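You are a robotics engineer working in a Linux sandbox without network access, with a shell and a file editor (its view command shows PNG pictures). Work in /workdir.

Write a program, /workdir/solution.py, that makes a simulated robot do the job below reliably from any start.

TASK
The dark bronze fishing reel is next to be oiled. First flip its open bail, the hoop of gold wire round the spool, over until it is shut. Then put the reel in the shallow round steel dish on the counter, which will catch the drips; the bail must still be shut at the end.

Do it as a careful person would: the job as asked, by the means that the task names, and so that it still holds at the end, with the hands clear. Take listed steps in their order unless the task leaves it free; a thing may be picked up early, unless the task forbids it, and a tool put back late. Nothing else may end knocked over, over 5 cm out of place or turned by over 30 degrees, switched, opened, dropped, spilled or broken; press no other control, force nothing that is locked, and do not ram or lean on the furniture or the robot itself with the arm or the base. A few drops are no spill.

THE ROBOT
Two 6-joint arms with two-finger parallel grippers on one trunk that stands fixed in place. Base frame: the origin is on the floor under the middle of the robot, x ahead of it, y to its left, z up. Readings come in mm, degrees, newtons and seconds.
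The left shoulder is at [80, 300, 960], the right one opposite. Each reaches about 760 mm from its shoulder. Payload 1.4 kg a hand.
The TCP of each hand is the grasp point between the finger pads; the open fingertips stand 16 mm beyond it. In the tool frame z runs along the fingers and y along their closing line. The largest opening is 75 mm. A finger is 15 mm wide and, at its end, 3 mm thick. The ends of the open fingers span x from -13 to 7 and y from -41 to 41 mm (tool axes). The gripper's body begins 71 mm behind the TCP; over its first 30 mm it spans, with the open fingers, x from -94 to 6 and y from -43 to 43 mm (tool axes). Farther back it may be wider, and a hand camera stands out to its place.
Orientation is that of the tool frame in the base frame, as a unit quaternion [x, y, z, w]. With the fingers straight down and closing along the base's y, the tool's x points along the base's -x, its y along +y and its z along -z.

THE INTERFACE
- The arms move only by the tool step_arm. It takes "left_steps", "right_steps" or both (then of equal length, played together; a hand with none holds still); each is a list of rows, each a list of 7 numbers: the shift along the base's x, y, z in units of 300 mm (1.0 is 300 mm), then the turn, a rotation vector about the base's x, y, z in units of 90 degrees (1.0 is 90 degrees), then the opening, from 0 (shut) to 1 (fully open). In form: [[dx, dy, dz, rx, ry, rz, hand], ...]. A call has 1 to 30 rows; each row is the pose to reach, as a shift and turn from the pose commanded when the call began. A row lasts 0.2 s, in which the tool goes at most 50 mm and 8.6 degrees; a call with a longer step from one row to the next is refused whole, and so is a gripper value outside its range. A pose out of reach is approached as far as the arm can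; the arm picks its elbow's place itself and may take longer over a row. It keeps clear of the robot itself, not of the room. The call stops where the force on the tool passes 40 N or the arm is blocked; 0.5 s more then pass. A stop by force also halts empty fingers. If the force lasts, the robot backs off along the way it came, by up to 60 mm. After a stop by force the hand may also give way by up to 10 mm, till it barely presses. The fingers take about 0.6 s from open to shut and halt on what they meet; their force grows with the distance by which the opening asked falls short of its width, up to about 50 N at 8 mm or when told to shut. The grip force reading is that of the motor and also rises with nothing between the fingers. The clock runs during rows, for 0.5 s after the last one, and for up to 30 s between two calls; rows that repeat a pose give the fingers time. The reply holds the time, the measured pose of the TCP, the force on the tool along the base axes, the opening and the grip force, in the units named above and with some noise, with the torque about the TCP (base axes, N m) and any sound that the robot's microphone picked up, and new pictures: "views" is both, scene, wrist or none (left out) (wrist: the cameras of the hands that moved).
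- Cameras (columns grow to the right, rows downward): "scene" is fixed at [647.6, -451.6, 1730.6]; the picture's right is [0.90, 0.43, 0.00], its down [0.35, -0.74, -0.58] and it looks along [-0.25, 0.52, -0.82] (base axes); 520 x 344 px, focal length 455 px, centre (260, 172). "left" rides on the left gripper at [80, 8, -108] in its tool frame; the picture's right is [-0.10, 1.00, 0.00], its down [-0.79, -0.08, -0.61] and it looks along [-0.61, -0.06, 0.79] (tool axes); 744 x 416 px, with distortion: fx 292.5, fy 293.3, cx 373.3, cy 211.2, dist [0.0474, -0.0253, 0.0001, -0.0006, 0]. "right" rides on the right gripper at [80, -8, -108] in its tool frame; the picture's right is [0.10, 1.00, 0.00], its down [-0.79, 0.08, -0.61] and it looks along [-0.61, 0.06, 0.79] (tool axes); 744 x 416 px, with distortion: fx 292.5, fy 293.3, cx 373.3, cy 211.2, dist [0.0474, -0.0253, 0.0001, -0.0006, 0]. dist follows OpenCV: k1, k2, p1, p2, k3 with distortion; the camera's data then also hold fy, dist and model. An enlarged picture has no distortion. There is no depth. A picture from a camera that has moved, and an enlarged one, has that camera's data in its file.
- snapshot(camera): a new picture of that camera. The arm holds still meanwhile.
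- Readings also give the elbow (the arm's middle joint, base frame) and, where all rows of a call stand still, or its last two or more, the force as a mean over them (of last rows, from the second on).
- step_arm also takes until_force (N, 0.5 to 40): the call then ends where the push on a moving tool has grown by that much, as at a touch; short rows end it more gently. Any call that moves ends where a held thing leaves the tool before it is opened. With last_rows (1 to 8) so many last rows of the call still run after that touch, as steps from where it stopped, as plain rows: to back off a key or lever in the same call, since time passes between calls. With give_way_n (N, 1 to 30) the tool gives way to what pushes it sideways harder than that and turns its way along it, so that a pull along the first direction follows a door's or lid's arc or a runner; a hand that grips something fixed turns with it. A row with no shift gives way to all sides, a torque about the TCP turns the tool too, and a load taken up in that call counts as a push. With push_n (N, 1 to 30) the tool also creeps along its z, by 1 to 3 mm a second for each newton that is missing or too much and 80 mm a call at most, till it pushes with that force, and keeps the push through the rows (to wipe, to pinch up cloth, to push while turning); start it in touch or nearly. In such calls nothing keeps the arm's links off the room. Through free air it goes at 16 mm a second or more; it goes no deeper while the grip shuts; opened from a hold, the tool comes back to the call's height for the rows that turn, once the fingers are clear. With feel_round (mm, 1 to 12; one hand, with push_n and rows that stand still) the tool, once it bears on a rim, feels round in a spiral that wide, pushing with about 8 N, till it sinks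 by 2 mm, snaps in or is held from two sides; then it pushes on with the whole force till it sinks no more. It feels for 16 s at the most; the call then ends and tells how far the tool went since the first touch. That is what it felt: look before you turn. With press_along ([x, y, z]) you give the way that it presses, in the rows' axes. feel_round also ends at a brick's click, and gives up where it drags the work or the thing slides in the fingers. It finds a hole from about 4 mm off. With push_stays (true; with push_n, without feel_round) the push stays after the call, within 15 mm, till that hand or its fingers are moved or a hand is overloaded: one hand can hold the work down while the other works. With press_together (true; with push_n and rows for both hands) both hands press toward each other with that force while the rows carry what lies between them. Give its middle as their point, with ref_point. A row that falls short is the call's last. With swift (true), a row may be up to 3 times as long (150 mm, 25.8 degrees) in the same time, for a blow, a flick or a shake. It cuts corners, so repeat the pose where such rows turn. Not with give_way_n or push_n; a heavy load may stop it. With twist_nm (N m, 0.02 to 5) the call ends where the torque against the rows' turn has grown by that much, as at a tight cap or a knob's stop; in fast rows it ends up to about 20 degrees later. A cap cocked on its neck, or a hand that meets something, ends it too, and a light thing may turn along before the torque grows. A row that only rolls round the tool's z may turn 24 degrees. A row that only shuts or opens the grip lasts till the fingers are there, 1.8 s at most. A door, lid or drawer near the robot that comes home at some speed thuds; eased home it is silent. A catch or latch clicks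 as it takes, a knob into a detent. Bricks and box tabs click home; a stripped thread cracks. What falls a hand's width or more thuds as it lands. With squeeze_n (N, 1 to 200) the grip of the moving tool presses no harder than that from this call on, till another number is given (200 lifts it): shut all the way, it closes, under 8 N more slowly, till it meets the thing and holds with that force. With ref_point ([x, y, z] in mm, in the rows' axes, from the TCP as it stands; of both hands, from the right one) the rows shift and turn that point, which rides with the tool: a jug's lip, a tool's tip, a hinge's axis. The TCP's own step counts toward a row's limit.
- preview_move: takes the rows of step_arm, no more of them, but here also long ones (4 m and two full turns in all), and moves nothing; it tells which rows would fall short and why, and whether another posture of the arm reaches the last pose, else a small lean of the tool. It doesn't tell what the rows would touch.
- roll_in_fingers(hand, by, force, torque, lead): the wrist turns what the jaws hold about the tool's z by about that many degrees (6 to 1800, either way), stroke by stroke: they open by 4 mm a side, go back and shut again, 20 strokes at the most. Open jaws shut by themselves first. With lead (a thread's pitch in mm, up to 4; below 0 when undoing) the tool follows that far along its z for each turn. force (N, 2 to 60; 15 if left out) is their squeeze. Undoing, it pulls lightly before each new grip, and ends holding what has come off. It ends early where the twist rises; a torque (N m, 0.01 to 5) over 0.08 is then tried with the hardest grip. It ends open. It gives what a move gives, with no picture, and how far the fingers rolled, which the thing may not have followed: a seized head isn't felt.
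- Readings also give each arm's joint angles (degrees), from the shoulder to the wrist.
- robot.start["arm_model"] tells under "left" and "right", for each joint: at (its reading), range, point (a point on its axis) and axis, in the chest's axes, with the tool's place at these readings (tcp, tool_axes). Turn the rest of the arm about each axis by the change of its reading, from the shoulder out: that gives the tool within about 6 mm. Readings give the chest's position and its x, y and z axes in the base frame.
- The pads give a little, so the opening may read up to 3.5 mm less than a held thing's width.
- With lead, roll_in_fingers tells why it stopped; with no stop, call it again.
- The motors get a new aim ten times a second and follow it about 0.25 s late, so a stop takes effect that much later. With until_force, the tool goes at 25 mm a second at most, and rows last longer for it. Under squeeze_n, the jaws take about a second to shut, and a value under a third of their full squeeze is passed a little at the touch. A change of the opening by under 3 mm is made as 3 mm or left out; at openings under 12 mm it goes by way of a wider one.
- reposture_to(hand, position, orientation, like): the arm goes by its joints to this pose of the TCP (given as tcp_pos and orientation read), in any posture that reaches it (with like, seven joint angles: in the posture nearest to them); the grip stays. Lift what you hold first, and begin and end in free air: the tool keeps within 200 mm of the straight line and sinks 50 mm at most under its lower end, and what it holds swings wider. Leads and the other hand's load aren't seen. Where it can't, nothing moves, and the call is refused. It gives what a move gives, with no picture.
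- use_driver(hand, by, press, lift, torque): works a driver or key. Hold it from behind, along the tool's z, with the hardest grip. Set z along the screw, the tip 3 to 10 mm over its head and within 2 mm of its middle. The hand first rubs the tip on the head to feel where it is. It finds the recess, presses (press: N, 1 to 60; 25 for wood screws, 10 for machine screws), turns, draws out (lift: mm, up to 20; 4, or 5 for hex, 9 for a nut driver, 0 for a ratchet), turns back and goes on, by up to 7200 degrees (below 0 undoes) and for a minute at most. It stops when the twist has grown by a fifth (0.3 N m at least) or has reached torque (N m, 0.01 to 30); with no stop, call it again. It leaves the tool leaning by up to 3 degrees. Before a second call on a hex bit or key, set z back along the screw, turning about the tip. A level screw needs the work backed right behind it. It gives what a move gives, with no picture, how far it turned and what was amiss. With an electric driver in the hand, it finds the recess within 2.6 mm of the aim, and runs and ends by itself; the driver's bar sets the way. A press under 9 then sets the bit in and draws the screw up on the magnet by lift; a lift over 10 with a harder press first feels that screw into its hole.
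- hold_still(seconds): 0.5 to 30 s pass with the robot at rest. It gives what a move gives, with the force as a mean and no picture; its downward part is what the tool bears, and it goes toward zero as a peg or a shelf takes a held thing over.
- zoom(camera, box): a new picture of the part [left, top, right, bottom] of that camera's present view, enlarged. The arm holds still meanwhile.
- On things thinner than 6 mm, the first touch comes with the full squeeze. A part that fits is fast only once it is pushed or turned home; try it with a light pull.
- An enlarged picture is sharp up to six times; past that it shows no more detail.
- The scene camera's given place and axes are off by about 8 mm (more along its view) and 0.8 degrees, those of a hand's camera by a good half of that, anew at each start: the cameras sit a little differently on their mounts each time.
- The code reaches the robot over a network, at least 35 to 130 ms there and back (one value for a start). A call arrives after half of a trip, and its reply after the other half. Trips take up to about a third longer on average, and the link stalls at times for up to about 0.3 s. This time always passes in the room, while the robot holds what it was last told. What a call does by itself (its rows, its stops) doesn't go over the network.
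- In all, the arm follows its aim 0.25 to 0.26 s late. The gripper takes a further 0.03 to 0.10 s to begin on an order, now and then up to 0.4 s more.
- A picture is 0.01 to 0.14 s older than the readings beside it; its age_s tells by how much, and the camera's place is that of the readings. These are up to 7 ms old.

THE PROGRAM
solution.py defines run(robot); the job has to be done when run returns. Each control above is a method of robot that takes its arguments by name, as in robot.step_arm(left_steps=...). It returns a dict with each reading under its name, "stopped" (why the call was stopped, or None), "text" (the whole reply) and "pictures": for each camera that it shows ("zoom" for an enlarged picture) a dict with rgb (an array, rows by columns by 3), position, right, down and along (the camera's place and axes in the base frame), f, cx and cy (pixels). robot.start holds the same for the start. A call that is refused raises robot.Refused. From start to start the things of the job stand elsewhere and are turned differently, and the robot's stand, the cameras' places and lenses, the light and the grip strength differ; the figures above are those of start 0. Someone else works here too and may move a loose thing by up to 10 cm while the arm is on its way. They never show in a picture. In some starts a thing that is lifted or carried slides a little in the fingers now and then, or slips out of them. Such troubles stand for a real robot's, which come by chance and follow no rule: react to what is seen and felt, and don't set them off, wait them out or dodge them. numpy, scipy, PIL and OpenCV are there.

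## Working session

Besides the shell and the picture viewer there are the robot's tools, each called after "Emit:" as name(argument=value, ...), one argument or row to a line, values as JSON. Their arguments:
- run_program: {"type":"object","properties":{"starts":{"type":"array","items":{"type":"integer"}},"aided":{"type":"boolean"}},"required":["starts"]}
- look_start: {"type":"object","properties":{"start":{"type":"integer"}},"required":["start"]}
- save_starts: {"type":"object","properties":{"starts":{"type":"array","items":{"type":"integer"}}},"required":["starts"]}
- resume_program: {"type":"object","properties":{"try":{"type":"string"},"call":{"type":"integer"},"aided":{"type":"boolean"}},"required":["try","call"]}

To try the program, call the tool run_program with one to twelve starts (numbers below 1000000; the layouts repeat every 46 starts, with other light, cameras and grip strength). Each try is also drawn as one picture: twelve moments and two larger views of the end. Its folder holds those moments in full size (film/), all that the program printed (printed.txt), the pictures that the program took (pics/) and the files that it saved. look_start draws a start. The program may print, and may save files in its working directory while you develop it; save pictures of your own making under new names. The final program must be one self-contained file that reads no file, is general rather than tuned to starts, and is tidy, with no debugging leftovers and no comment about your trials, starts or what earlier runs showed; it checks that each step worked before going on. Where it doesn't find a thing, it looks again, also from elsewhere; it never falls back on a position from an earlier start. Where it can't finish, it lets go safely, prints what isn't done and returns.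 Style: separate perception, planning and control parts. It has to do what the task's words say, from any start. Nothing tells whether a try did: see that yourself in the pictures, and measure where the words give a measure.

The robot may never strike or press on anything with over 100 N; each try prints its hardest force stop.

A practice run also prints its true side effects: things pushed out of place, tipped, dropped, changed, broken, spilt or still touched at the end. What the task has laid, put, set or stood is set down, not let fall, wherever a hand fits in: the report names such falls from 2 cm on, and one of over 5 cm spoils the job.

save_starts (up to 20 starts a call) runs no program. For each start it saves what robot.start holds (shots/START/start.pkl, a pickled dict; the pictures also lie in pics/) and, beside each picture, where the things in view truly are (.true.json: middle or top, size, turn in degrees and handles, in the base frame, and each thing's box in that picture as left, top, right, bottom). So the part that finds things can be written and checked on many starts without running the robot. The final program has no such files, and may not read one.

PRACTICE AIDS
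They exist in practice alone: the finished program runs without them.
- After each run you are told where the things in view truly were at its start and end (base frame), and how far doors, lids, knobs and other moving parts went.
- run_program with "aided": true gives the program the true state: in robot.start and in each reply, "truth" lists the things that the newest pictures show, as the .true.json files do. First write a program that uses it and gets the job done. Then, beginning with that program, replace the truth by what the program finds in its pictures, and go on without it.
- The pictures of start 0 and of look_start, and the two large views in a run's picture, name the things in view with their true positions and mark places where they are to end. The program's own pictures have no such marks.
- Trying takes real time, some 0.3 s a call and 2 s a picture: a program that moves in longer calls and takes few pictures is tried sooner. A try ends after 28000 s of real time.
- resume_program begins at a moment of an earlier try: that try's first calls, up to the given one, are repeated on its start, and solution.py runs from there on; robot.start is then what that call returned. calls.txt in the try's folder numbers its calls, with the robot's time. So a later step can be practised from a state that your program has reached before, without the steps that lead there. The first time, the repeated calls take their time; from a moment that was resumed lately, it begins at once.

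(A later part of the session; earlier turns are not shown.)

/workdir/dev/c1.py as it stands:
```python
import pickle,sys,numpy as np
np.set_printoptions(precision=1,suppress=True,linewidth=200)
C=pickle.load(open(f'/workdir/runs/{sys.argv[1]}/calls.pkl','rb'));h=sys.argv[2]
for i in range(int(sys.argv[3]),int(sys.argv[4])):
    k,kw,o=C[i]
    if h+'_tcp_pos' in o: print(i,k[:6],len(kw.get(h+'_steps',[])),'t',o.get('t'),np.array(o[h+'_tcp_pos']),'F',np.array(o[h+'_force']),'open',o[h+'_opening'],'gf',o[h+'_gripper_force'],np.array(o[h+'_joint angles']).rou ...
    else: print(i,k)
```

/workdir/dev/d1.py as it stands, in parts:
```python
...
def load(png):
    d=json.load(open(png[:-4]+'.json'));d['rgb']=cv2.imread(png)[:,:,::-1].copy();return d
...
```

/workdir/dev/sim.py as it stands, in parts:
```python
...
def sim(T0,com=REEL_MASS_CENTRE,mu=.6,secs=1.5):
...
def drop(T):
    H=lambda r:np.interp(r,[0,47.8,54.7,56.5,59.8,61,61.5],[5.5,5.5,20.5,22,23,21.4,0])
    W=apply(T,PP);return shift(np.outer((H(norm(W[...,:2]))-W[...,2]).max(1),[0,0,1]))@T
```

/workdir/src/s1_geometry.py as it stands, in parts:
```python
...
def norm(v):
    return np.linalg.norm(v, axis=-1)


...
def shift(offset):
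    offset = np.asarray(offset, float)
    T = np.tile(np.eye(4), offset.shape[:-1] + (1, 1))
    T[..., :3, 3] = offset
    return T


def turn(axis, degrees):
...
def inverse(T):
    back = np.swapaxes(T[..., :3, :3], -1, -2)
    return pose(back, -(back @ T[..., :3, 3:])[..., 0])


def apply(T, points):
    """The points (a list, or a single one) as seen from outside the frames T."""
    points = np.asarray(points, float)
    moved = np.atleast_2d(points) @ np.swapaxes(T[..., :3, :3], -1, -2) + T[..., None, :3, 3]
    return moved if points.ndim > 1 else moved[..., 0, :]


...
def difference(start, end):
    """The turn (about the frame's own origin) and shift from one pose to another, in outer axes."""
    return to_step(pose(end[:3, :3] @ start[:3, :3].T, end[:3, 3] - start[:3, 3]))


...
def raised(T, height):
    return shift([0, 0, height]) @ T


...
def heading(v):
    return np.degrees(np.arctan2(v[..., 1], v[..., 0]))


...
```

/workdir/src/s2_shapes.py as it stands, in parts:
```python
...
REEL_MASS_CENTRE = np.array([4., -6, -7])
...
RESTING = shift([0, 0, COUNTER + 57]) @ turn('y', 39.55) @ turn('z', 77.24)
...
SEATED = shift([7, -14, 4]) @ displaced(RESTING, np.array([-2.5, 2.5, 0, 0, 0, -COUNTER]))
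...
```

View /workdir/runs/024_start119/film.png

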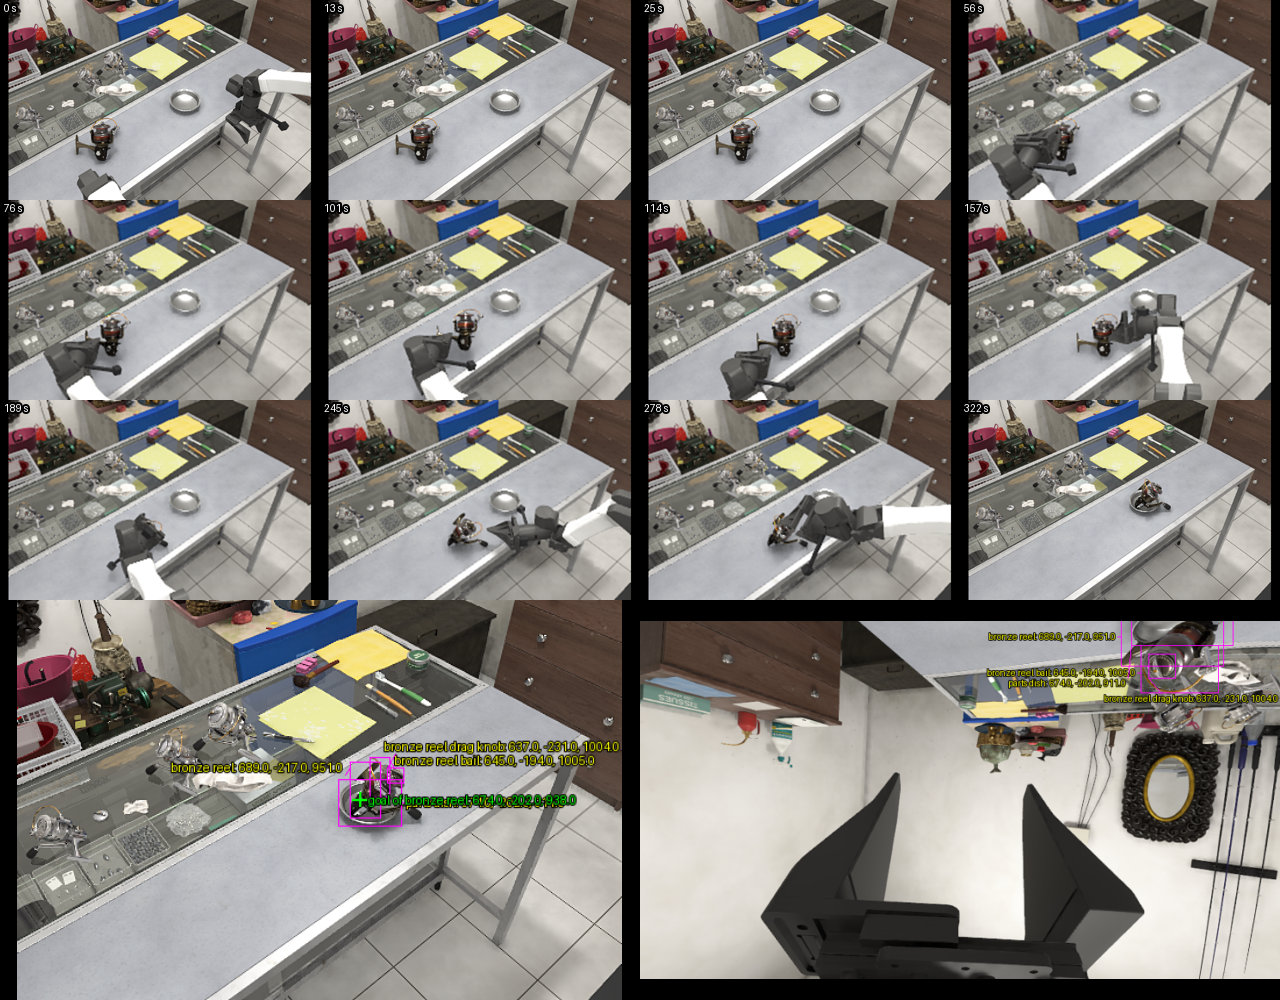

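```bash
cd /workdir/dev; ls -lt --time-style=full-iso | awk '{print $6,substr($7,1,5),$5,$9}' | tr '\n' ';'; echo; grep -l -i "seat\|drop\|settle" *.py; for f in d3.py d4.py d5.py; do echo "== $f"; head -c 1800 $f; done
```

```text
   ;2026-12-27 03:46 52 k1.py;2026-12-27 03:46 1909 w1.py;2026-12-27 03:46 3483 w0.py;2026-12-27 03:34 2913 p3.py;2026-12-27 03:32 1658 p1.py;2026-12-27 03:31 1517 d5.py;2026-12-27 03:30 830 l1.py;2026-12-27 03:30 417 ed.py;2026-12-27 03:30 4096 src_022;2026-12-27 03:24 558 c1.py;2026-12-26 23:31 1429 d4.py;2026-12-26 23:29 1153 d3.py;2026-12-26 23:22 1641 d2.py;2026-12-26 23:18 1743 d1.py;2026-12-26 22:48 1191 x3.py;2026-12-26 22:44 426 t14.py;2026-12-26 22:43 1213 t13.py;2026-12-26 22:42 943 t12.py;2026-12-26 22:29 261 mk.sh;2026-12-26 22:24 520 p2.py;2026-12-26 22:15 7692 s6_old.py;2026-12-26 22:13 678 t10.py;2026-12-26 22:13 1655 t4.py;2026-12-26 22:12 795 t11.py;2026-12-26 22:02 678 t9.py;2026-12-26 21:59 1546 t8.py;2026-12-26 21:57 658 t2.py;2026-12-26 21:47 617 t7.py;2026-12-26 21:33 2824 x2.py;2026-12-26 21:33 3686 x0.py;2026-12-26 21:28 486 t6.py;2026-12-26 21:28 2421 sim.py;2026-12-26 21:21 1307 t5.py;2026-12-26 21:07 882 t3.py;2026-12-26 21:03 861 servo2.py;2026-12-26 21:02 624 servo.py;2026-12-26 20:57 2001 x1.py;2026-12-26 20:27 1504 t1.py;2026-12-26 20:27 1872 dbg.py;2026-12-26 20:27 188 dv.py;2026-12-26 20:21 540 top.py;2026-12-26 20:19 620 lay.py;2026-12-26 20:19 2128 errfit.py;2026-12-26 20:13 4189 fing.py;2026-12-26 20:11 1302 err.py;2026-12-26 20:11 10093 vis.py;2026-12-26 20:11 2962 model0.py;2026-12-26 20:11 34617319 fit1.pkl;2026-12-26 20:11 3098 model1.py;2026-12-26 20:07 3533 bundle.py;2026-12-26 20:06 34617285 fit0.pkl;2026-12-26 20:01 1215 rect.py;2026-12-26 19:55 1785 e3.py;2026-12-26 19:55 5347 lib.py;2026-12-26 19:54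 647 sheet.py;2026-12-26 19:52 1025 e2.py;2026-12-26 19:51 752 g.py;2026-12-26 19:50 889 e1.py;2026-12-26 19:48 1823 frame.py;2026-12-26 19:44 972 mont.py;
e1.py
e2.py
e3.py
lib.py
sim.py
t6.py
t7.py
x0.py
x1.py
x2.py
== d3.py
exec(open('/workdir/dev/d1.py').read().split("if __name__")[0])
cases=[]
for run in sorted(glob.glob('/workdir/runs/02*')):
    s=int(run.split('start')[1]);n=0
    for cam,data,name,bd,truth in pickle.load(open(run+'/log.pkl','rb')):
        if name!='dish': continue
        n+=1
        if s==53 and n>3: continue
        b=Belief();vars(b).update(bd);e=Eyes(R({'pictures':{'scene':data}}),b);cases.append((s,e,Picture(cam,data)))
T0=TONES.copy();res=[]
for tones in [None,{PAN_RIM:-.1,PAN_WALL:-.5,PAN:.1},{PAN_RIM:.1,PAN_WALL:-.45,PAN:.05}]:
    TONES[:]=T0
    for k,v in (tones or {}).items(): TONES[k,0]=v
    r=[]
    for s,e,p in cases:
        try: f,v=e.fit(p,'dish');r.append((f.quality,f.seen,*(e.belief.camera(p)@f.pose)[:3,3]))
        except Exception as x: r.append((0,0,0,0,0))
    res.append(np.array(r))
np.set_printoptions(precision=2)
o=np.argsort(res[0][:,0])
for i in o[:26]: print(cases[i][0],cases[i][2].camera,int(res[0][i,1]),np.array([r[i,0] for r in res]),np.array([norm(r[i,2:]-res[0][i,2:]) for r in res[1:]]))
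for r in res: print(np.percentile(r[:,0],[5,10,25,50,75]),np.percentile(norm(r[:,2:]-res[0][:,2:]),[50,90]))
== d4.py
exec(open('/workdir/dev/d1.py').read().split("if __name__")[0])
L=pickle.load(open('/workdir/runs/021_start62/log.pkl','rb'))
def W(b): return World(b.place('reel'),b.bail,b.rotor,b.place('dish'),(337,585),700,{h:b.part((h,'joints')) for h in HANDS})
for k in (3,5):
    cam,data,name,bd,truth=L[k];b=Belief();vars(b).update(bd);e=Eyes(R({'pictures':{'scene':data}}),b);e.study(Picture(cam,data),'reel')
    w=W(b);print(w.reel[:3,3],heading(w.reel[:3,2]),w.dish[:3,3],w.offsets);P=Planner(w,0)
    if k==3:
        c,st=P.next_step();g=st.grasp;print(c,st.hand,st.carry.target[:3,3],heading(st.carry.target[:3,2]))
    else: g=Grasp(inverse(b.place('reel'))@b.tool('left'),HOLDS[1],0)
    costs=handling_cost(w,'left',P.places@g.pose)+P.onward_costs(w.bail);print('finite',np.isfinite(costs).sum())
    for i in P.ranked(costs,12):
        t=P.places[i];J=joint_angles('left',np.array([backed(t@g.pose,k) for k in (0,25,55)]))
        o=[]
        for way in carry_ways(w,t):
            Jw=joint_angles('left',way@g.pose);rd=Jw-w.offsets['left'];room=np.minimum(rd-PLAN_MIN,PLAN_MAX-rd)
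            o.append((room.min().round(1),np.unravel_index(room.argmin(),room.shape),len(way),arm_gap(w._replace(reel=None),'left',Jw,30).min().round(1)))
        print('%.1f'%costs[i],t[:2,3],round(heading(t[:3,2])),arm_gap(w._replace(reel=None),'left',J,30).min().round(1),[(float(a),int(b_[0]),int(b_[1]),c,float(d)) for a,b_,c,d in o])
== d5.py
exec(open('/workdir/dev/d1.py').read().split("if __name__")[0])
L=pickle.load(open('/workdir/runs/022_start113/log.pkl','rb'))[:46]
IM=[];_f=Eyes.fit
def f2(s,p,n):
    t=time.time();fit,v=_f(s,p,n);IM.append(overlay(v,s.belief.mesh(n),fit.pose,f'{len(IM)} {p.camera} {fit.quality:.2f} {fit.seen:.0f} r{s.belief.rotor}',240));print('  fit',len(IM)-1,'%.2f %.0f %.1fs'%(fit.quality,fit.seen,time.time()-t),s.belief.bail,s.belief.rotor);return fit,v
Eyes.fit=f2
def mk(k):
    cam,data,name,bd,truth=L[k];b=Belief();vars(b).update(copy.deepcopy(bd));return b,Eyes(R({'pictures':{'scene':data}}),b),Picture(cam,data)
LEAST_LIKENESS["reel"]=5
for k in ():
    b,e,p=mk(k);a=b.place('reel');b.doubt('reel',(12,12,12,5,3,5));print(e.study(p,'reel'),difference(a,b.place('reel')))
for k,png in ((11,'scene'),(19,'left'),(33,'right')):
    b,e,p=mk(k);last=b.place('reel');pngs=sorted(glob.glob(f'/workdir/runs/022_start113/pics/*_{png}.png'))
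    for q in pngs:
        d=load(q)
        if norm(np.array(d['position'])-p.data['position'])<1 and int(q.split('/')[-1].split('_')[0])>45: break
    print(q);P=Picture(png,d);t=time.time();c=e.sightings(P,'reel',TOPPLED,[last[:2,3]]);print(time.time()-t,[(x[:3,3],-x[2,:3]) for x in c])
    known=copy.deepcopy(vars(b))
    for x in c:
        vars(b).update(copy.deepcopy(known));b.assume('reel',x,ANY_WAY_UP)
        ok=e.study(mk(14)[2] if png=='scene' else P,'reel',GOOD_FIND);print(ok,b.place('reel')[:3,3],-b.place('reel')[2,:3],b.rotor)
        if ok: break
sheet(IM,6)
```

```bash
cd /workdir/dev; cat t6.py; echo ----; cat t7.py; echo ---; cat sim.py; echo ---; cat dv.py; python3 -c "import mujoco" ; python3 -c "import pybullet"
```

```text
exec(open('/workdir/dev/sim.py').read())
L=[(x,y) for y in (24,27,30,33,36,39) for x in (-20,-15,-10,-5)]
T=drop(np.array([shift([-x,-y,0])@RESTING for x,y in L]))
Q,sup=sim(T,mu=float(sys.argv[1]))
for l,q,s in zip(L,Q,sup):
    F=shift(q[:3,3]*[1,1,0])@turn('z',heading(q[:3,2]));W=apply(q,PP)
    print(l,'->',apply(inverse(F),[0,0,0])[:2],difference(raised(RESTING,-900),inverse(F)@q)[[0,1,5]],''.join(sorted(s)),'foot %.1f grip %.1f'%(W[NN=='foot',2].min(),W[NN=='grip',2].min()))
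----
exec(open('/workdir/dev/sim.py').read())
up=unit([.81,.34,.45]);A=inverse(aim(up,(0,0,1)))   # ground x = spool heading
L=[(x,y) for y in (-15,-5,5,15) for x in (-25,-15,-5,5)]
T=drop(np.array([shift([-x,-y,0])@A for x,y in L]))
Q,sup=sim(T,mu=.2,secs=2.5)
np.set_printoptions(precision=2)
for l,t,q,s in zip(L,T,Q,sup):
    F=shift(q[:3,3]*[1,1,0])@turn('z',heading(q[:3,2]));W=apply(q,PP)
    print(l,'->',apply(inverse(F),[0,0,0])[:2].round(),q[2,:3],'z %.0f->%.0f'%(t[2,3],q[2,3]),''.join(sorted(s)),'grip %.1f'%(W[NN=='grip',2].min()),'mid',apply(q,[39.3,3.5,0]).round(),'com',apply(q,REEL_MASS_CENTRE).round())
---
exec(open('/workdir/dev/dv.py').read())
m=reel_mesh(0,0);idx=np.unique(np.round(m.points/3),axis=0,return_index=True)[1];PP=m.points[idx];NN=m.names[idx].copy().astype('U8');NN[(NN=='crank')&(PP[:,1]<-66)]='grip'
k_=20;im=np.zeros((60*k_,140*k_),np.uint8);prof=np.array([(0,0),(47,0),(55.5,19),(60,19.8),(61,21.4),(59.8,23),(56.5,22),(54.7,20.5),(47.8,5.5),(0,5.5)])
cv2.fillPoly(im,[np.round((prof+[0,10])*k_).astype(np.int32)],1);im[:10*k_]=1
SD=(ndimage.distance_transform_edt(im)-ndimage.distance_transform_edt(1-im))/k_;GZ,GR=np.gradient(ndimage.gaussian_filter(SD,6))
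def sim(T0,com=REEL_MASS_CENTRE,mu=.6,secs=1.5):
    # T0: reel poses in dish frame; mm, unit mass
    P=PP-com;R=T0[:,:3,:3].copy();c=apply(T0,com);n=len(R);v=np.zeros((n,3));w=np.zeros((n,3));dt=3e-4;I=35.**2
    def contacts(R,c,ii,jj):
        a=np.einsum('nij,nj->ni',R[ii],P[jj]);p=a+c[ii];r=norm(p[:,:2])
        u=np.clip((r*k_).astype(int),0,140*k_-1);z=np.clip(((p[:,2]+10)*k_).astype(int),0,60*k_-1);return a,p,r,u,z,SD[z,u]
    for it in range(int(secs/dt)):
        if it%16==0:
            ii,jj=np.indices((n,len(P))).reshape(2,-1);d=contacts(R,c,ii,jj)[-1];ii,jj=ii[d>-2],jj[d>-2];stick=np.zeros((n,len(P),3)) if it==0 else stick
        a,p,r,u,z,d=contacts(R,c,ii,jj);t=d>0;stick[ii[~t],jj[~t]]=0;i,j,a,p,r,u,z,d=ii[t],jj[t],a[t],p[t],r[t],u[t],z[t],d[t]
        nn=-unit(np.c_[GR[z,u][:,None]*p[:,:2]/r[:,None],GZ[z,u]]);vel=v[i]+np.cross(w[i],a);vn=(vel*nn).sum(1)
        fn=np.maximum(0,2e4*d-80*vn);s=stick[i,j]-(vel-vn[:,None]*nn)*dt*2e4;s-=nn*(s*nn).sum(1)[:,None];s*=np.minimum(1,mu*fn/(norm(s)+1e-9))[:,None];stick[i,j]=s
        f=fn[:,None]*nn+s;F=np.zeros((n,3));M=np.zeros((n,3));np.add.at(F,i,f);np.add.at(M,i,np.cross(a,f))
        v+=dt*(F+[0,0,-9810]-60*v);w+=dt*(M/I-45*w);c=c+dt*v;R=Rotation.from_rotvec(w*dt).as_matrix()@R
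    sup=[{} for _ in range(n)]
    for a_,b_,r_,z_,f_ in zip(i,j,r,p[:,2],f[:,2]):
        key={'foot':'_','grip':'g'}.get(NN[b_],'?') if z_<1 else {'body':'B','crank':'C','stem':'S','foot':'F','grip':'K','rotor':'R','bail':'L','wire':'W','spool':'P','switch':'X'}[NN[b_]]+('' if z_<6.5 else "'" if z_<19.5 else '^')
        sup[a_][key]=sup[a_].get(key,0)+f_/98.1
    return pose(R,c-R@com),sup
def drop(T):
    H=lambda r:np.interp(r,[0,47.8,54.7,56.5,59.8,61,61.5],[5.5,5.5,20.5,22,23,21.4,0])
    W=apply(T,PP);return shift(np.outer((H(norm(W[...,:2]))-W[...,2]).max(1),[0,0,1]))@T
---
import sys,glob,pickle,json,time,os
_src=''.join(open(f).read() for f in sorted(glob.glob('/workdir/src/s*.py')))
exec(compile(_src,'src','exec'))
exec(open('/workdir/dev/dbg.py').read())Traceback (most recent call last):
  File "<string>", line 1, in <module>
    import pybullet
ModuleNotFoundError: No module named 'pybullet'
```

```bash
cd /workdir; export OMP_NUM_THREADS=1; cat > dev/t15.py <<'E'
exec(open('/workdir/dev/sim.py').read())
A=raised(RESTING,-900)
W=apply(A,PP)
for n in ('body','crank','foot','grip','stem'):
    i=np.flatnonzero(NN==n);i=i[W[i,2].argmin()];print(n,W[i])
print('com',apply(A,REEL_MASS_CENTRE),'mid',apply(A,[39.3,3.5,0]), 'seated dish centre', apply(A@inverse(SEATED),[0,0,0]))
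L=[(x,y) for y in (-5,5,14,24,34,44) for x in (-35,-25,-15,-7,3,13)]
T=drop(np.array([shift([-x,-y,0])@RESTING for x,y in L]))
Q,sup=sim(T,mu=float(sys.argv[1]))
for l,t,q,s in zip(L,T,Q,sup):
    F=shift(q[:3,3]*[1,1,0])@turn('z',heading(q[:3,2]));W=apply(q,PP)
    print(l,'->',apply(inverse(F),[0,0,0])[:2].round(),difference(raised(RESTING,-900),inverse(F)@q)[[0,1,5]].round(),'fall %.0f'%(t[2,3]-q[2,3]),' '.join('%s%d'%(k,v) for k,v in sorted(s.items())),'| foot %.1f grip %.1f'%(W[NN=='foot',2].min(),W[NN=='grip',2].min()),'mid %.0f z%.0f com %.0f'%(norm(apply(q,[39.3,3.5,0])[:2]),apply(q,[39.3,3.5,0])[2],norm(apply(q,REEL_MASS_CENTRE)[:2])))
E
time python3 dev/t15.py .6
```

```text
body [-34.1   4.2   0.6]
crank [ 2.9 -1.9  1.1]
foot [-13.4  92.1   0.5]
grip [ 81.  -23.9   1.4]
stem [-20.4  24.   17.6]
com [ 0.7  2.6 47.3] mid [ 4.1 39.1 53.6] seated dish centre [-4.3 16.7 -3.6]
(-35, -5) -> [-30.  -6.] [-6. -6.  9.] fall 4 B41 C^47 _11 | foot -0.0 grip 22.4 mid 59 z59 com 33
(-25, -5) -> [-24.  -6.] [-4. -2.  6.] fall 2 B52 C^45 _10 | foot -0.0 grip 12.6 mid 55 z57 com 27
(-15, -5) -> [-17.  -7.] [-3.  2.  4.] fall 1 C91 | foot -0.0 grip 3.7 mid 51 z55 com 20
(-7, -5) -> [-12.  -8.] [-4.  5.  4.] fall 1 C81 _9 | foot -0.0 grip 0.0 mid 50 z55 com 16
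(3, -5) -> [-0. -8.] [-3.  3.  4.] fall 1 C92 _10 | foot -0.0 grip 2.8 mid 47 z55 com 10
(13, -5) -> [  5. -16.] [-10.   6.  14.] fall 4 B^47 K^38 _8 | foot -0.0 grip 14.0 mid 52 z60 com 17
(-35, 5) -> [-28.   4.] [-6. -8.  9.] fall 4 B41 C^47 | foot 0.0 grip 25.4 mid 51 z60 com 30
(-25, 5) -> [-23.   3.] [-4. -3.  7.] fall 3 B40 C^51 _10 | foot -0.0 grip 13.9 mid 46 z58 com 24
(-15, 5) -> [-16.   3.] [-3.  1.  4.] fall 1 B30 C30 C^29 | foot -0.0 grip 5.1 mid 42 z56 com 17
(-7, 5) -> [-12.   2.] [-4.  5.  4.] fall 1 C81 _9 | foot -0.0 grip 0.0 mid 40 z55 com 12
(3, 5) -> [-2.  1.] [-4.  5.  4.] fall 1 C81 _9 | foot -0.0 grip 0.0 mid 38 z55 com 2
(13, 5) -> [ 6. -4.] [-9.  8. 12.] fall 6 B^43 K^41 _20 | foot -0.1 grip 8.5 mid 41 z59 com 8
(-35, 14) -> [-25.  13.] [-7. -9. 10.] fall 5 B50 C^41 _9 | foot -0.0 grip 28.7 mid 44 z61 com 30
(-25, 14) -> [-21.  12.] [-5. -4.  8.] fall 3 B50 C^50 _11 | foot -0.0 grip 17.2 mid 39 z58 com 25
(-15, 14) -> [-14.  12.] [-3.  0.  5.] fall 1 B39 C^42 _9 | foot 0.0 grip 8.1 mid 34 z56 com 18
(-7, 14) -> [-9. 11.] [-3.  4.  4.] fall 1 C80 C^6 _12 | foot -0.0 grip 2.3 mid 31 z55 com 13
(3, 14) -> [-1. 11.] [-4.  5.  4.] fall 5 C80 _9 | foot -0.0 grip 0.0 mid 29 z55 com 9
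(13, 14) -> [3. 8.] [-8. 11.  9.] fall 10 B^35 K^11 _20 g30 | foot -0.1 grip -0.1 mid 30 z56 com 8
(-35, 24) -> [-21.  23.] [ -8. -11.  11.] fall 6 B41 C'13 C^32 _9 | foot -0.0 grip 33.9 mid 36 z61 com 32
(-25, 24) -> [-17.  22.] [-6. -7.  9.] fall 4 B40 C^50 _10 | foot -0.0 grip 22.7 mid 31 z59 com 28
(-15, 24) -> [-11.  22.] [-4. -2.  7.] fall 2 B52 C^45 _9 | foot -0.0 grip 13.3 mid 25 z58 com 24
(-7, 24) -> [-6. 22.] [-3.  1.  5.] fall 1 B52 C^45 _11 | foot -0.0 grip 6.9 mid 21 z56 com 21
(3, 24) -> [-3. 19.] [-6.  9.  7.] fall 9 B^43 S^18 g40 | foot 0.6 grip -0.1 mid 21 z56 com 18
(13, 24) -> [ 4. 15.] [-8. 13. 10.] fall 10 B^42 S^20 g31 | foot 1.5 grip -0.1 mid 22 z57 com 15
(-35, 34) -> [-11.  30.] [-10. -16.  13.] fall 6 B40 C^48 _9 | foot 0.0 grip 44.1 mid 28 z63 com 33
(-25, 34) -> [-12.  29.] [ -7. -10.  11.] fall 12 B51 C^43 _9 | foot 0.0 grip 30.4 mid 25 z61 com 31
(-15, 34) -> [-15.  34.] [ 7. -7.  8.] fall 14 B50 C^45 F^5 | foot 18.6 grip 18.9 mid 13 z67 com 35
(-7, 34) -> [-7. 26.] [-3. -2.  6.] fall 16 B40 C^42 S^9 | foot 2.1 grip 12.6 mid 18 z58 com 26
(3, 34) -> [-6. 34.] [ 2. 10. 12.] fall 9 B^53 F^14 g40 | foot 19.4 grip -0.2 mid 10 z67 com 31
(13, 34) -> [ 3. 35.] [ 1. 11. 14.] fall 8 B^49 F^15 g40 | foot 18.8 grip -0.2 mid 5 z67 com 32
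(-35, 44) -> [-19.  44.] [-8. -6. 20.] fall 2 B^15 C^78 F'7 F^6 | foot 8.5 grip 34.2 mid 31 z69 com 48
(-25, 44) -> [-15.  41.] [-5. -5. 18.] fall 2 B^12 C^71 F'16 | foot 10.1 grip 28.9 mid 24 z69 com 43
(-15, 44) -> [-12.  40.] [-7.  3. 16.] fall 3 B^8 C^77 F'18 | foot 6.7 grip 17.2 mid 21 z65 com 40
(-7, 44) -> [-9. 40.] [-5.  6. 16.] fall 5 B^9 C^75 F'14 | foot 10.0 grip 11.2 mid 16 z65 com 40
(3, 44) -> [-5. 43.] [-1.  9. 15.] fall 7 B^19 C^75 F^10 | foot 16.8 grip 4.4 mid 10 z67 com 41
(13, 44) -> [ 2. 45.] [ 1. 11. 14.] fall 7 B^30 C^62 F^7 | foot 21.0 grip 0.4 mid 6 z68 com 43
real	0m15.314s
user	0m14.857s
sys	0m0.388s
```

```bash
cd /workdir; cat dev/x1.py; echo; echo ----; cat dev/x2.py; ls runs | tr '\n' ' '
```

```text
def run(robot):
  try:
    x=X(robot);b,a,e=x.b,x.a,x.e
    if not x.flip(): return
    S,P=stem_grasp,spool_grasp;n=0
    for fn,args in [(P,(48,0,-90,0)),(P,(48,180,-90,1)),(P,(48,180,-46,1)),(P,(48,150,-46,1)),(P,(48,135,-24,1)),(P,(48,165,-24,1)),(P,(48,15,-46,1)),(P,(48,30,-90,0)),(P,(48,330,-90,0)),(P,(48,0,-68,0)),(P,(48,180,-68,0)),(P,(48,180,-68,1)),(P,(12,150,0,0)),(P,(12,140,-20,0))]:
        Q=b.place('reel');w=x.w();G=fn(*args);op=30 if fn is S else 75
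        c={h:strain(w,h,joint_angles(h,np.array([Q@G,backed(Q@G,60),raised(Q@G,40)]))).sum() for h in HANDS};h=min(c,key=c.get)
        if not np.isfinite(c[h]) or arm_gap(w,h,joint_angles(h,Q@G),op)<2: continue
        x.park_other(h)
        ok=x.view(h,'reel',joint_angles(h,backed(Q@G,60)))
        x.go(h,joint_angles(h,backed(b.place('reel')@G,60)),op);a.settle(h,backed(b.place('reel')@G,60));a.rest();e.look(h,'reel')
        Q=b.place('reel');T=Q@G;a.follow(h,[T],SLOW);a.settle(h,T);Q0,p=x.truth()
        if Q0 is None: Q0=Q
        a.set_grip(h,0);a.rest();G0=inverse(b.tool(h))@Q0;f0=np.array(a.reply[h+'_force']);b.assume('reel',Q,(4,4,4,2,2,2),h)
        a.follow(h,[raised(T,45)],SLOW);a.rest(1);Q2,p=x.truth();held=e.look(h,'reel')
        if Q2 is None: Q2=b.tool(h)@G0
        print(args,h,ok,b.openings[h],'in tool',difference(G0,inverse(b.tool(h))@Q2),p.get('ro'),p.get('gr'),'seen',held,difference(Q2,b.place('reel')))
        T=raised(Q,2)@inverse(b.place('reel'))@b.tool(h);a.follow(h,[raised(T,8)],SLOW);a.settle(h,raised(T,8));d0=difference(raised(T,8),b.tool(h));a.follow(h,[T],SLOW);d1=difference(T,b.tool(h));Qa,_=x.truth()
        a.set_grip(h,op);Qb,_=x.truth();print('   ',d0,d1,difference(Q,Qa),difference(Q,Qb),difference(T,b.tool(h)));a.follow(h,[backed(T,60)],SLOW);Q5,p=x.truth();b.rotor=round(p.get('ro',b.rotor))
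        if Q5 is not None: print('   down',difference(Q,Q5))
        b.assume('reel',Q if Q5 is None else Q5,(.6,.6,5,4,4,1))
        n+=1
        if n>2: break
  finally: dump()

----
OFFS=[(-7,21,-3.7,-.5,5.5),(-7,24.5,-3.4,-1.7,6.1),(-7,27,-2.8,-2.7,6.7),(-10,27,-4,-5,8),(-5,26,-3,1,6),(-8,29.5,-1,-3,7.5),(-12,25,-5,-5,8),(-8,32,2,-3,8)]
def lows(Q,ro=0):
    m=reel_mesh(0,ro);return [round(float(apply(Q,P)[:,2].min()-900),1) for P in (m.points_of('body'),m.points_of('foot'),m.points_of('crank')[m.points_of('crank')[:,1]<-70])]
def run(robot):
  try:
    x=X(robot);b,a,e=x.b,x.a,x.e
    if not x.flip(): return
    h='right';x.park_other(h);b.rotor=9
    for off in OFFS:
        Q=b.place('reel');w=x.w();best=[];L=shift([-off[0],-off[1],0])@displaced(RESTING,np.array([off[2],off[3],0,0,0,off[4]]))
        for args in itertools.product([48],[0,180],[-90,-75,-60],[0,1]):
            G=spool_grasp(*args)
            if hand_gap(reel_tree(0),G,75,10)<3.5: continue
            for psi in range(0,360,15):
                Qt=shift([*w.dish[:2,3],0])@turn('z',psi)@L
                c=strain(w,h,joint_angles(h,np.array([Q@G,backed(Q@G,60),raised(Q@G,40),Qt@G,backed(Qt@G,60),raised(Qt@G,40)]))).sum()+abs(args[2]+90)/50+abs((heading(Q[:3,2])-psi+180)%360-180)/200
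                best.append((c,args,psi))
        c,args,psi=min(best);G=spool_grasp(*args);Qt=lambda:shift([*b.place('dish')[:2,3],0])@turn('z',psi)@L
        if off==OFFS[0]:
            x.view(h,'dish',joint_angles(h,backed(Qt()@G,60)))
            x.view(h,'reel',joint_angles(h,backed(Q@G,60)))
        x.go(h,joint_angles(h,backed(b.place('reel')@G,60)),75);a.rest();e.look(h,'reel')
        Q=b.place('reel');T=Q@G;a.follow(h,[backed(T,25)],SLOW);a.settle(h,backed(T,25));a.follow(h,[T],SLOW);a.settle(h,T)
        a.set_grip(h,0);b.assume('reel',Q,(4,4,4,2,2,2),h)
        a.follow(h,[raised(T,3)],SLOW,1.);a.follow(h,[raised(T,40)],SLOW)
        tool=lambda dz:raised(Qt(),dz)@inverse(b.place('reel'))@b.tool(h)
        a.follow(h,tool_pose(h,joint_line(a.posture(h),joint_angles(h,tool(30)))),CARRYING);a.settle(h,tool(30));a.rest()
        s1=e.look(h,'reel');Q4,_=x.truth();D0=true_dish(x.r.truth);err=difference(Q4,b.place('reel'))
        b.assume('reel',Q4,(1,1,1,1,1,1),h);b.assume('dish',shift(D0),(.3,.3,.1,1,1,.7))
        a.follow(h,[tool(12)],SLOW);a.settle(h,tool(12),.9);T=tool(0);a.follow(h,[T],SLOW);d3=difference(T,b.tool(h))
        a.go_limp(h,3);a.go_limp(h);a.set_grip(h,75);d6=difference(T,b.tool(h))
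        b.assume('reel',Qt(),(4,4,4,3,3,3));a.follow(h,[backed(b.tool(h),60)],SLOW);a.rest(1)
        Q5,p=x.truth();D=true_dish(x.r.truth);b.rotor=round(p.get('ro',b.rotor))
        F=shift(Q5[:3,3])@turn('z',heading(Q5[:3,2]))
        print(off,s1,'err',err,'down',d3[3:],d6[3:],'\n   got',apply(inverse(F),D)[:2],difference(RESTING,inverse(turn('z',heading(Q5[:3,2])))@Q5)[[0,1,5]],lows(Q5,b.rotor),b.rotor,'dish',(F[:3,:3].T@(D-D0))[:2])
        b.assume('reel',Q5,(2,2,3,3,3,2))
  finally: dump()
002_start1 005_start1 005_start10 005_start2 005_start3 006_start41 007_start41 008_start52 009_start11 009_start2 010_start41 011_start11 011_start12 012_start28 012_start30 013_start28 014_start28 015_start28 016_start28 017_start28 018_start28 018_start5 019_start30 020_start0 020_start20 020_start44 020_start5 021_start47 021_start48 021_start49 021_start50 021_start53 021_start55 021_start56 021_start58 021_start59 021_start61 021_start62 021_start64 022_start100 022_start103 022_start106 022_start109 022_start111 022_start113 022_start114 022_start115 022_start116 022_start117 022_start98 022_start99 023_start113 024_start113 024_start114 024_start118 024_start119 024_start121 024_start124 024_start127 024_start129 024_start133 024_start134 
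```

```bash
cd /workdir; for r in 013_start28 014_start28 015_start28 016_start28 017_start28 018_start28 018_start5; do echo == $r; grep -A1 -E "^\(" runs/$r/printed.txt | cut -c1-170 | grep -E "got|^\(-" ; done 2>/dev/null | head -70
```

```text
== 013_start28
== 014_start28
== 015_start28
   got [-5.5  7.2] tilt [-2.8  3.5  4. ] {'body': np.float64(6.5), 'foot': np.float64(0.2), 'grip': np.float64(2.1)} 10 dish [1. 0. 0.]
(-6, 18) (48, 0, -90, 0) 225 True False track [-0.7  0.8  0.9] [-0.9 -0.1 -0.5] [ 1.3  0.6 -4.6] down [-0.1 -0.5  0.1  0.4  0.5  3.9] [-0.  -0.6 -0.1  1.1 -0.3  0.8] [-0.
   got [-6.9 17.1] tilt [-2.5  2.6  4. ] {'body': np.float64(6.0), 'foot': np.float64(0.4), 'grip': np.float64(3.1)} 10 dish [1. 0. 0.]
(-10, 24) (48, 0, -90, 0) 225 True False track [-0.1  1.6 -0.2] [ 0.7 -0.6  1.2] [-0.3  0.3 -2.5] down [-0.1 -0.8 -0.1  2.   0.1  3.5] [-0.2 -1.  -0.4  2.8 -0.3  1.2] [-0
   got [-7.8 16.3] tilt [-2.6  2.1  4. ] {'body': np.float64(5.8), 'foot': np.float64(0.1), 'grip': np.float64(3.7)} 10 dish [-2.  0.  0.]
(-16, 24) (48, 0, -90, 0) 225 True False track [-0.8  0.5  0.5] [-0.2  0.2 -0.5] [ 1.5 -1.1 -4.6] down [-0.2 -0.9 -0.1  2.1  0.1  4.8] [-0.6 -0.6 -0.3  1.6 -1.7  0.9] [-0
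   got [-9.2 13.4] tilt [-2.3  2.   4. ] {'body': np.float64(5.7), 'foot': np.float64(0.5), 'grip': np.float64(3.8)} 12 dish [-10.  -2.   0.]
(-10, 29) (48, 0, -90, 0) 225 True False track [-1.4  1.  -0.3] [1.2 1.1 2.2] [ 1.3  0.4 -4.9] down [-0.  -0.8 -0.1  0.8 -0.6  2.6] [-0.2 -0.9 -0.3  1.7 -0.   0. ] [-0.2 
   got [-6.  16.4] tilt [-2.5  3.3  4. ] {'body': np.float64(6.5), 'foot': np.float64(0.6), 'grip': np.float64(2.1)} 12 dish [-9.  2.  0.]
(-20, 15) (48, 0, -90, 0) 225 True False track [ 0.1  0.4 -0. ] [-0.2  0.7 -0.6] [ 2.2 -0.3 -6. ] down [-0.1 -0.7 -0.1  0.6 -0.8  3.1] [-0.2 -0.9 -0.5  2.2 -1.5  0.7] [-0
   got [-13.4   3.5] tilt [-2.3  2.   4. ] {'body': np.float64(5.7), 'foot': np.float64(0.5), 'grip': np.float64(3.8)} 14 dish [-10.   1.   0.]
== 016_start28
== 017_start28
(-7, 21, -3.7, -0.5, 5.5) True err [-0.1  0.9 -0.2 -3.  -6.3  0.3] down [-1.2 -0.3  2.4] [-1.7 -0.7 -1. ] 
   got [-6.5 17.2] [-2.2  2.5  4. ] [6.0, 0.8, 3.0] 5 dish [0. 0.]
(-7, 24.5, -3.4, -1.7, 6.1) True err [ 0.1  0.7 -0.7 -1.2 -3.7  1.6] down [-0.5  0.5  1.4] [-1.  -0.3 -1.3] 
   got [-4.3 18.8] [-2.6  2.6  4. ] [6.1, 0.2, 3.0] 4 dish [ 0.7 -0.8]
(-7, 27, -2.8, -2.7, 6.7) True err [ 0.1  0.8 -0.4 -1.  -1.6  1.1] down [-0.4 -0.1  0.6] [-0.5  0.  -0.8] 
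   got [-5.  19.5] [-2.5  2.8  4. ] [6.2, 0.5, 2.7] 3 dish [-0.2 -2.8]
(-10, 27, -4, -5, 8) True err [ 0.2  0.8 -0.5 -0.7 -0.5  0.8] down [0.1 0.5 2.2] [-0.9 -0.8 -1.1] 
   got [-4.8 16.8] [-2.6  3.2  4. ] [6.4, 0.4, 2.3] 2 dish [-1.4  0.1]
(-5, 26, -3, 1, 6) True err [ 0.2  0.9 -0.5 -1.4 -0.6  1.6] down [ 0.7 -0.3  0.8] [ 0.6 -0.6 -2.7] 
   got [-4.8 21.4] [-2.4  1.2  4. ] [5.2, 0.1, 4.8] 2 dish [-0.9 -3.5]
(-8, 29.5, -1, -3, 7.5) True err [ 0.1  0.5 -0.4 -1.3  0.8  2.1] down [-0.6 -0.4  2.2] [-1.9 -2.3 -2.4] 
   got [-4.6 17.3] [-2.8  3.4  4. ] [6.5, 0.1, 2.0] 2 dish [ 4.6 -5.2]
(-12, 25, -5, -5, 8) True err [ 0.2  0.6 -0.3 -0.  -1.1  0.9] down [-0.4  0.   1.6] [-0.6 -0.3 -1.1] 
   got [-5.3 17.1] [-2.5  3.3  4. ] [6.5, 0.6, 2.0] 2 dish [ 0.7 -0.7]
(-8, 32, 2, -3, 8) True err [ 0.3  0.3 -0.3 -0.7  0.6  1.7] down [0.7 0.3 3.2] [-1.2 -1.3 -3.1] 
   got [-4.9 17.2] [-2.5  3.2  4. ] [6.4, 0.5, 2.2] 4 dish [ 2.6 -4.4]
== 018_start28
== 018_start5
```

```bash
cd /workdir; cat dev/ed.py; grep -n "leeway" src/*.py dev/p*.py | cut -c1-220; grep -B8 -A6 STOP runs/024_start113/notes.txt | cut -c1-190
```

```text
def sub(f,a,b):
    f='/workdir/'+f;s=open(f).read();assert s.count(a)==1,(f,a[:60],s.count(a));open(f,'w').write(s.replace(a,b))
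def cut(f,a,z,b):
    f='/workdir/'+f;s=open(f).read();assert s.count(a)==1,(f,a,s.count(a));i=s.index(a);j=s.index(z,i+1) if z else len(s);open(f,'w').write(s[:i]+b+s[j:])
S1,S2,S3,S4,S5,S6,S7,S8=['src/'+n for n in sorted(__import__('os').listdir('/workdir/src')) if n.endswith('.py')]
src/s6_plan.py:11:World = namedtuple('World', 'reel bail rotor attitudes dish strip farthest offsets leeway')
src/s6_plan.py:25:    return np.where(room.min(-1) < -world.leeway, np.inf, (np.maximum(0, 1 - room / EASY_MARGIN) ** 2).sum(-1))
src/s8_job.py:30:                     self.strip, self.farthest, offsets, leeway=4 if belief.holder else min(4, self.setbacks))
dev/p3.py:21:        c,st=Planner(w._replace(leeway=min(4,2*setbacks)),.7*setbacks).next_step()
dev/p3.py:28:        tool=raised(w.reel@st.grasp.pose,30);held=w._replace(reel=tool@to_pose(rng.normal(0,[2.5,2.5,2.5,2,1,2]))@inverse(st.grasp.pose),leeway=4)
c8 t10 find scene dish
   #1 c10 scene dish 0.59 708 ok  d [ 0.1  0.   0.   2.4 -2.5  0.1] err [6.5 6.9 0.1]
c11 t10 choose_step 
c11 t10 inspect left reel
   #2 c14 left left 0.67 253 ok  d  
   #4 c15 left reel 0.59 904 ok bail 118 0 d [  0.    0.1   0.3 -12.7   0.4   0.1] err [ 0.3  0.1 -0.4 -4.8  6.3 -0. ] 118.0 -2.4
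c15 t50 pick_up Tl(179,17)
   #5 c19 left reel 0.61 931 ok  d [-0.2  0.4  0.2 -1.  -0.6 -0. ] err [ 0.1  0.5 -0.2 -5.8  5.7 -0. ] 118.0 -2.4
STOP 27 stopped in row 2 (left hand): the arm was blocked; the commanded pose is now the measured one
SETBACK the left arm stopped short: stopped in row 2 (left hand): the arm was blocked; the commanded pose is now the measured one
c27 t69 deliver 
   #6 c29 left reel 0.53 836 ok  d [-0.5  0.2  3.2  2.2  3.7  1.2] err [-0.   0.5 -0.3 -5.2  7.   1.2] 118.0 -3.2
INJECT slide
opening 11.9 11.9
   #7 c36 left reel 0.52 829 ok  d [ 2.9 -2.3  4.3  1.4 -3.7 -2.8] err [ 0.1 -0.1 -0.8 -5.8  4.6  1.6] 118.0 -3.6
```

```bash
cd /workdir; python3 dev/c1.py 024_start113 left 20 36 | cut -c1-200; python3 - <<'E'
import pickle,numpy as np
np.set_printoptions(precision=1,suppress=True,linewidth=200)
for run,ks in (('024_start113',range(24,28)),('024_start114',range(149,152)),('024_start114',range(193,196))):
    C=pickle.load(open(f'runs/{run}/calls.pkl','rb'))
    for k in ks:
        n,kw,o=C[k]
        for h in ('left','right'):
            if h+'_steps' in kw:
                print(run,k,np.array(kw[h+'_steps'])*[300,300,300,90,90,90,1]);print('  ->',o[h+'_joint angles'],o[h+'_tcp_pos'],o[h+'_ft_torque'],o['t'])
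E
```

```text
20 step_a 5 t 61.1 [595.  241.8 956.9] F [-4.1 -0.5  0.8] open 30.1 gf 0.1 [  4.  24.   0. 126. -44.  97.  88.] []
21 step_a 4 t 62.4 [617.9 243.7 950.3] F [-4.4 -0.4  1.3] open 30.1 gf 0.0 [  3.  28.   0. 120. -43.  96.  88.] []
22 step_a 1 t 63.2 [618.  243.6 947.1] F [-4.7 -0.1  0.1] open 30.1 gf 0.0 [  3.  29.   0. 120. -43.  96.  88.] []
23 step_a 1 t 63.9 [619.6 244.2 948.2] F [-0.7 -0.7  1.8] open 30.1 gf 0.1 [  3.  29.   0. 119. -42.  96.  88.] []
24 step_a 2 t 65.1 [619.3 244.4 947. ] F [-0.3 -0.9  0.5] open 12.1 gf 58.0 [  3.  29.   0. 119. -42.  96.  88.] []
25 step_a 2 t 66.0 [620.  243.4 952. ] F [ 7.   0.5 -5.8] open 12.1 gf 57.8 [  3.  28.   0. 119. -43.  96.  88.] []
26 step_a 4 t 67.4 [615.7 243.2 968.6] F [-0.2 -0.8 -9.4] open 11.9 gf 58.4 [  3.  24.   0. 119. -37.  96.  88.] []
27 step_a 2 t 68.9 [611.6 245.5 954.1] F [-0.7 -1.  -1.3] open 11.9 gf 57.8 [  3.  25.   0. 119. -34.  97.  87.] []
28 hold_s 0 t 69.9 [611.6 245.5 954.1] F [ 0.4  0.5 -0.4] open 11.9 gf 57.5 [  3.  25.   0. 119. -34.  97.  87.] []
29 zoom
30 step_a 5 t 73.1 [592.6 233.4 965.6] F [ 3.9 -0.8 -3.8] open 11.9 gf 58.5 [  3.  20.   0. 120. -27.  92.  84.] []
31 step_a 2 t 74.1 [592.2 232.6 966.4] F [ 4.3 -0.1 -4.7] open 12.5 gf 7.0 [  3.  20.   0. 120. -27.  92.  84.] []
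32 step_a 3 t 75.2 [592.2 232.6 966.5] F [ 4.7 -0.4 -4.3] open 11.9 gf 57.8 [  3.  20.   0. 120. -27.  92.  84.] []
33 step_a 22 t 80.2 [445.3  78.  956.5] F [-4.   1.7 -5. ] open 11.9 gf 58.3 [ 10.  17.   0. 126. -23.  42.  57.] []
34 hold_s 0 t 81.2 [445.2  77.9 956.3] F [-2.8  1.1 -2.6] open 11.9 gf 57.9 [ 10.  17.   0. 126. -23.  42.  57.] []
35 hold_s 0 t 82.3 [445.2  77.9 956.3] F [-2.6  1.2 -3.2] open 11.9 gf 58.2 [ 10.  17.   0. 126. -23.  42.  57.] []
024_start113 24 [[0. 0. 0. 0. 0. 0. 0.]
 [0. 0. 0. 0. 0. 0. 0.]]
  -> [3.0, 28.7, 0.0, 119.4, -42.2, 96.1, 87.6] [619.3, 244.4, 947.0] [-0.04, -0.26, 0.05] 65.1
024_start113 25 [[ 3.7 -1.1 27.9 -1.3 -4.6 -0.   0. ]
 [ 7.5 -2.3 55.9 -2.6 -9.2 -0.   0. ]]
  -> [3.1, 28.4, 0.0, 119.4, -42.8, 96.0, 87.8] [620.0, 243.4, 952.0] [0.25, 0.12, 0.05] 66.0
024_start113 26 [[-0.6  0.2  8.7  0.  -0.1  0.   0. ]
 [-1.1  0.3 16.6  0.  -0.2  0.1  0. ]
 [-1.6  0.5 24.2  0.  -0.2  0.1  0. ]
 [-2.1  0.6 31.6  0.  -0.2  0.2  0. ]]
  -> [3.1, 24.5, 0.0, 118.7, -36.7, 96.1, 87.8] [615.7, 243.2, 968.6] [0.16, -0.11, -0.02] 67.4
024_start113 27 [[ 0.6  0.5  4.4 -0.  -0.6  0.1  0. ]
 [ 1.2  1.   9.  -0.  -1.2  0.3  0. ]]
  -> [3.1, 24.7, 0.0, 118.6, -33.5, 96.7, 86.8] [611.6, 245.5, 954.1] [0.06, -0.16, 0.03] 68.9
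024_start114 149 [[0. 0. 0. 0. 0. 0. 0.]
 [0. 0. 0. 0. 0. 0. 0.]]
  -> [41.2, 56.5, 0.0, 68.9, -17.8, 103.8, -88.8] [632.5, 92.1, 943.5] [0.05, -0.05, -0.03] 330.5
024_start114 150 [[ 2.6  1.4 30.6  2.1 -3.9 -0.   0. ]
 [ 5.2  2.8 61.1  4.1 -7.9 -0.1  0. ]]
  -> [41.3, 56.4, 0.0, 69.1, -18.5, 103.9, -89.2] [632.6, 92.5, 947.2] [0.1, 0.23, -0.05] 331.4
024_start114 151 [[-0.6 -0.4  9.2  0.   0.1  0.   0. ]
 [-1.1 -0.7 18.1  0.1  0.1  0.1  0. ]
 [-1.5 -1.  26.6  0.2  0.   0.1  0. ]
 [-2.  -1.2 34.9  0.3 -0.   0.2  0. ]]
  -> [41.2, 54.7, 0.0, 68.9, -12.5, 103.0, -88.5] [626.9, 90.2, 945.2] [0.02, 0.1, 0.04] 333.3
024_start114 193 [[0. 0. 0. 0. 0. 0. 0.]
 [0. 0. 0. 0. 0. 0. 0.]]
  -> [27.3, 35.7, 0.0, 103.2, -28.2, 115.4, 75.6] [611.3, -52.6, 933.5] [0.11, -0.1, -0.07] 394.4
024_start114 194 [[ 5.8  2.8 29.9  2.4 -4.5 -0.3  0. ]
 [11.7  5.7 59.8  4.7 -9.  -0.6  0. ]]
  -> [27.0, 35.6, 0.0, 102.8, -29.7, 115.7, 75.4] [616.4, -54.6, 943.1] [0.01, 0.19, -0.01] 395.3
024_start114 195 [[-1.2  0.8 10.5  0.1 -0.3  0.1  0. ]
 [-2.5  1.6 18.7  0.2 -0.3  0.3  0. ]
 [-3.8  2.4 25.8  0.1 -0.1  0.4  0. ]
 [-5.2  3.1 32.3  0.   0.   0.6  0. ]]
  -> [27.4, 33.1, 0.0, 101.3, -24.3, 115.7, 75.1] [612.4, -51.3, 958.1] [0.09, 0.06, -0.04] 396.7
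```

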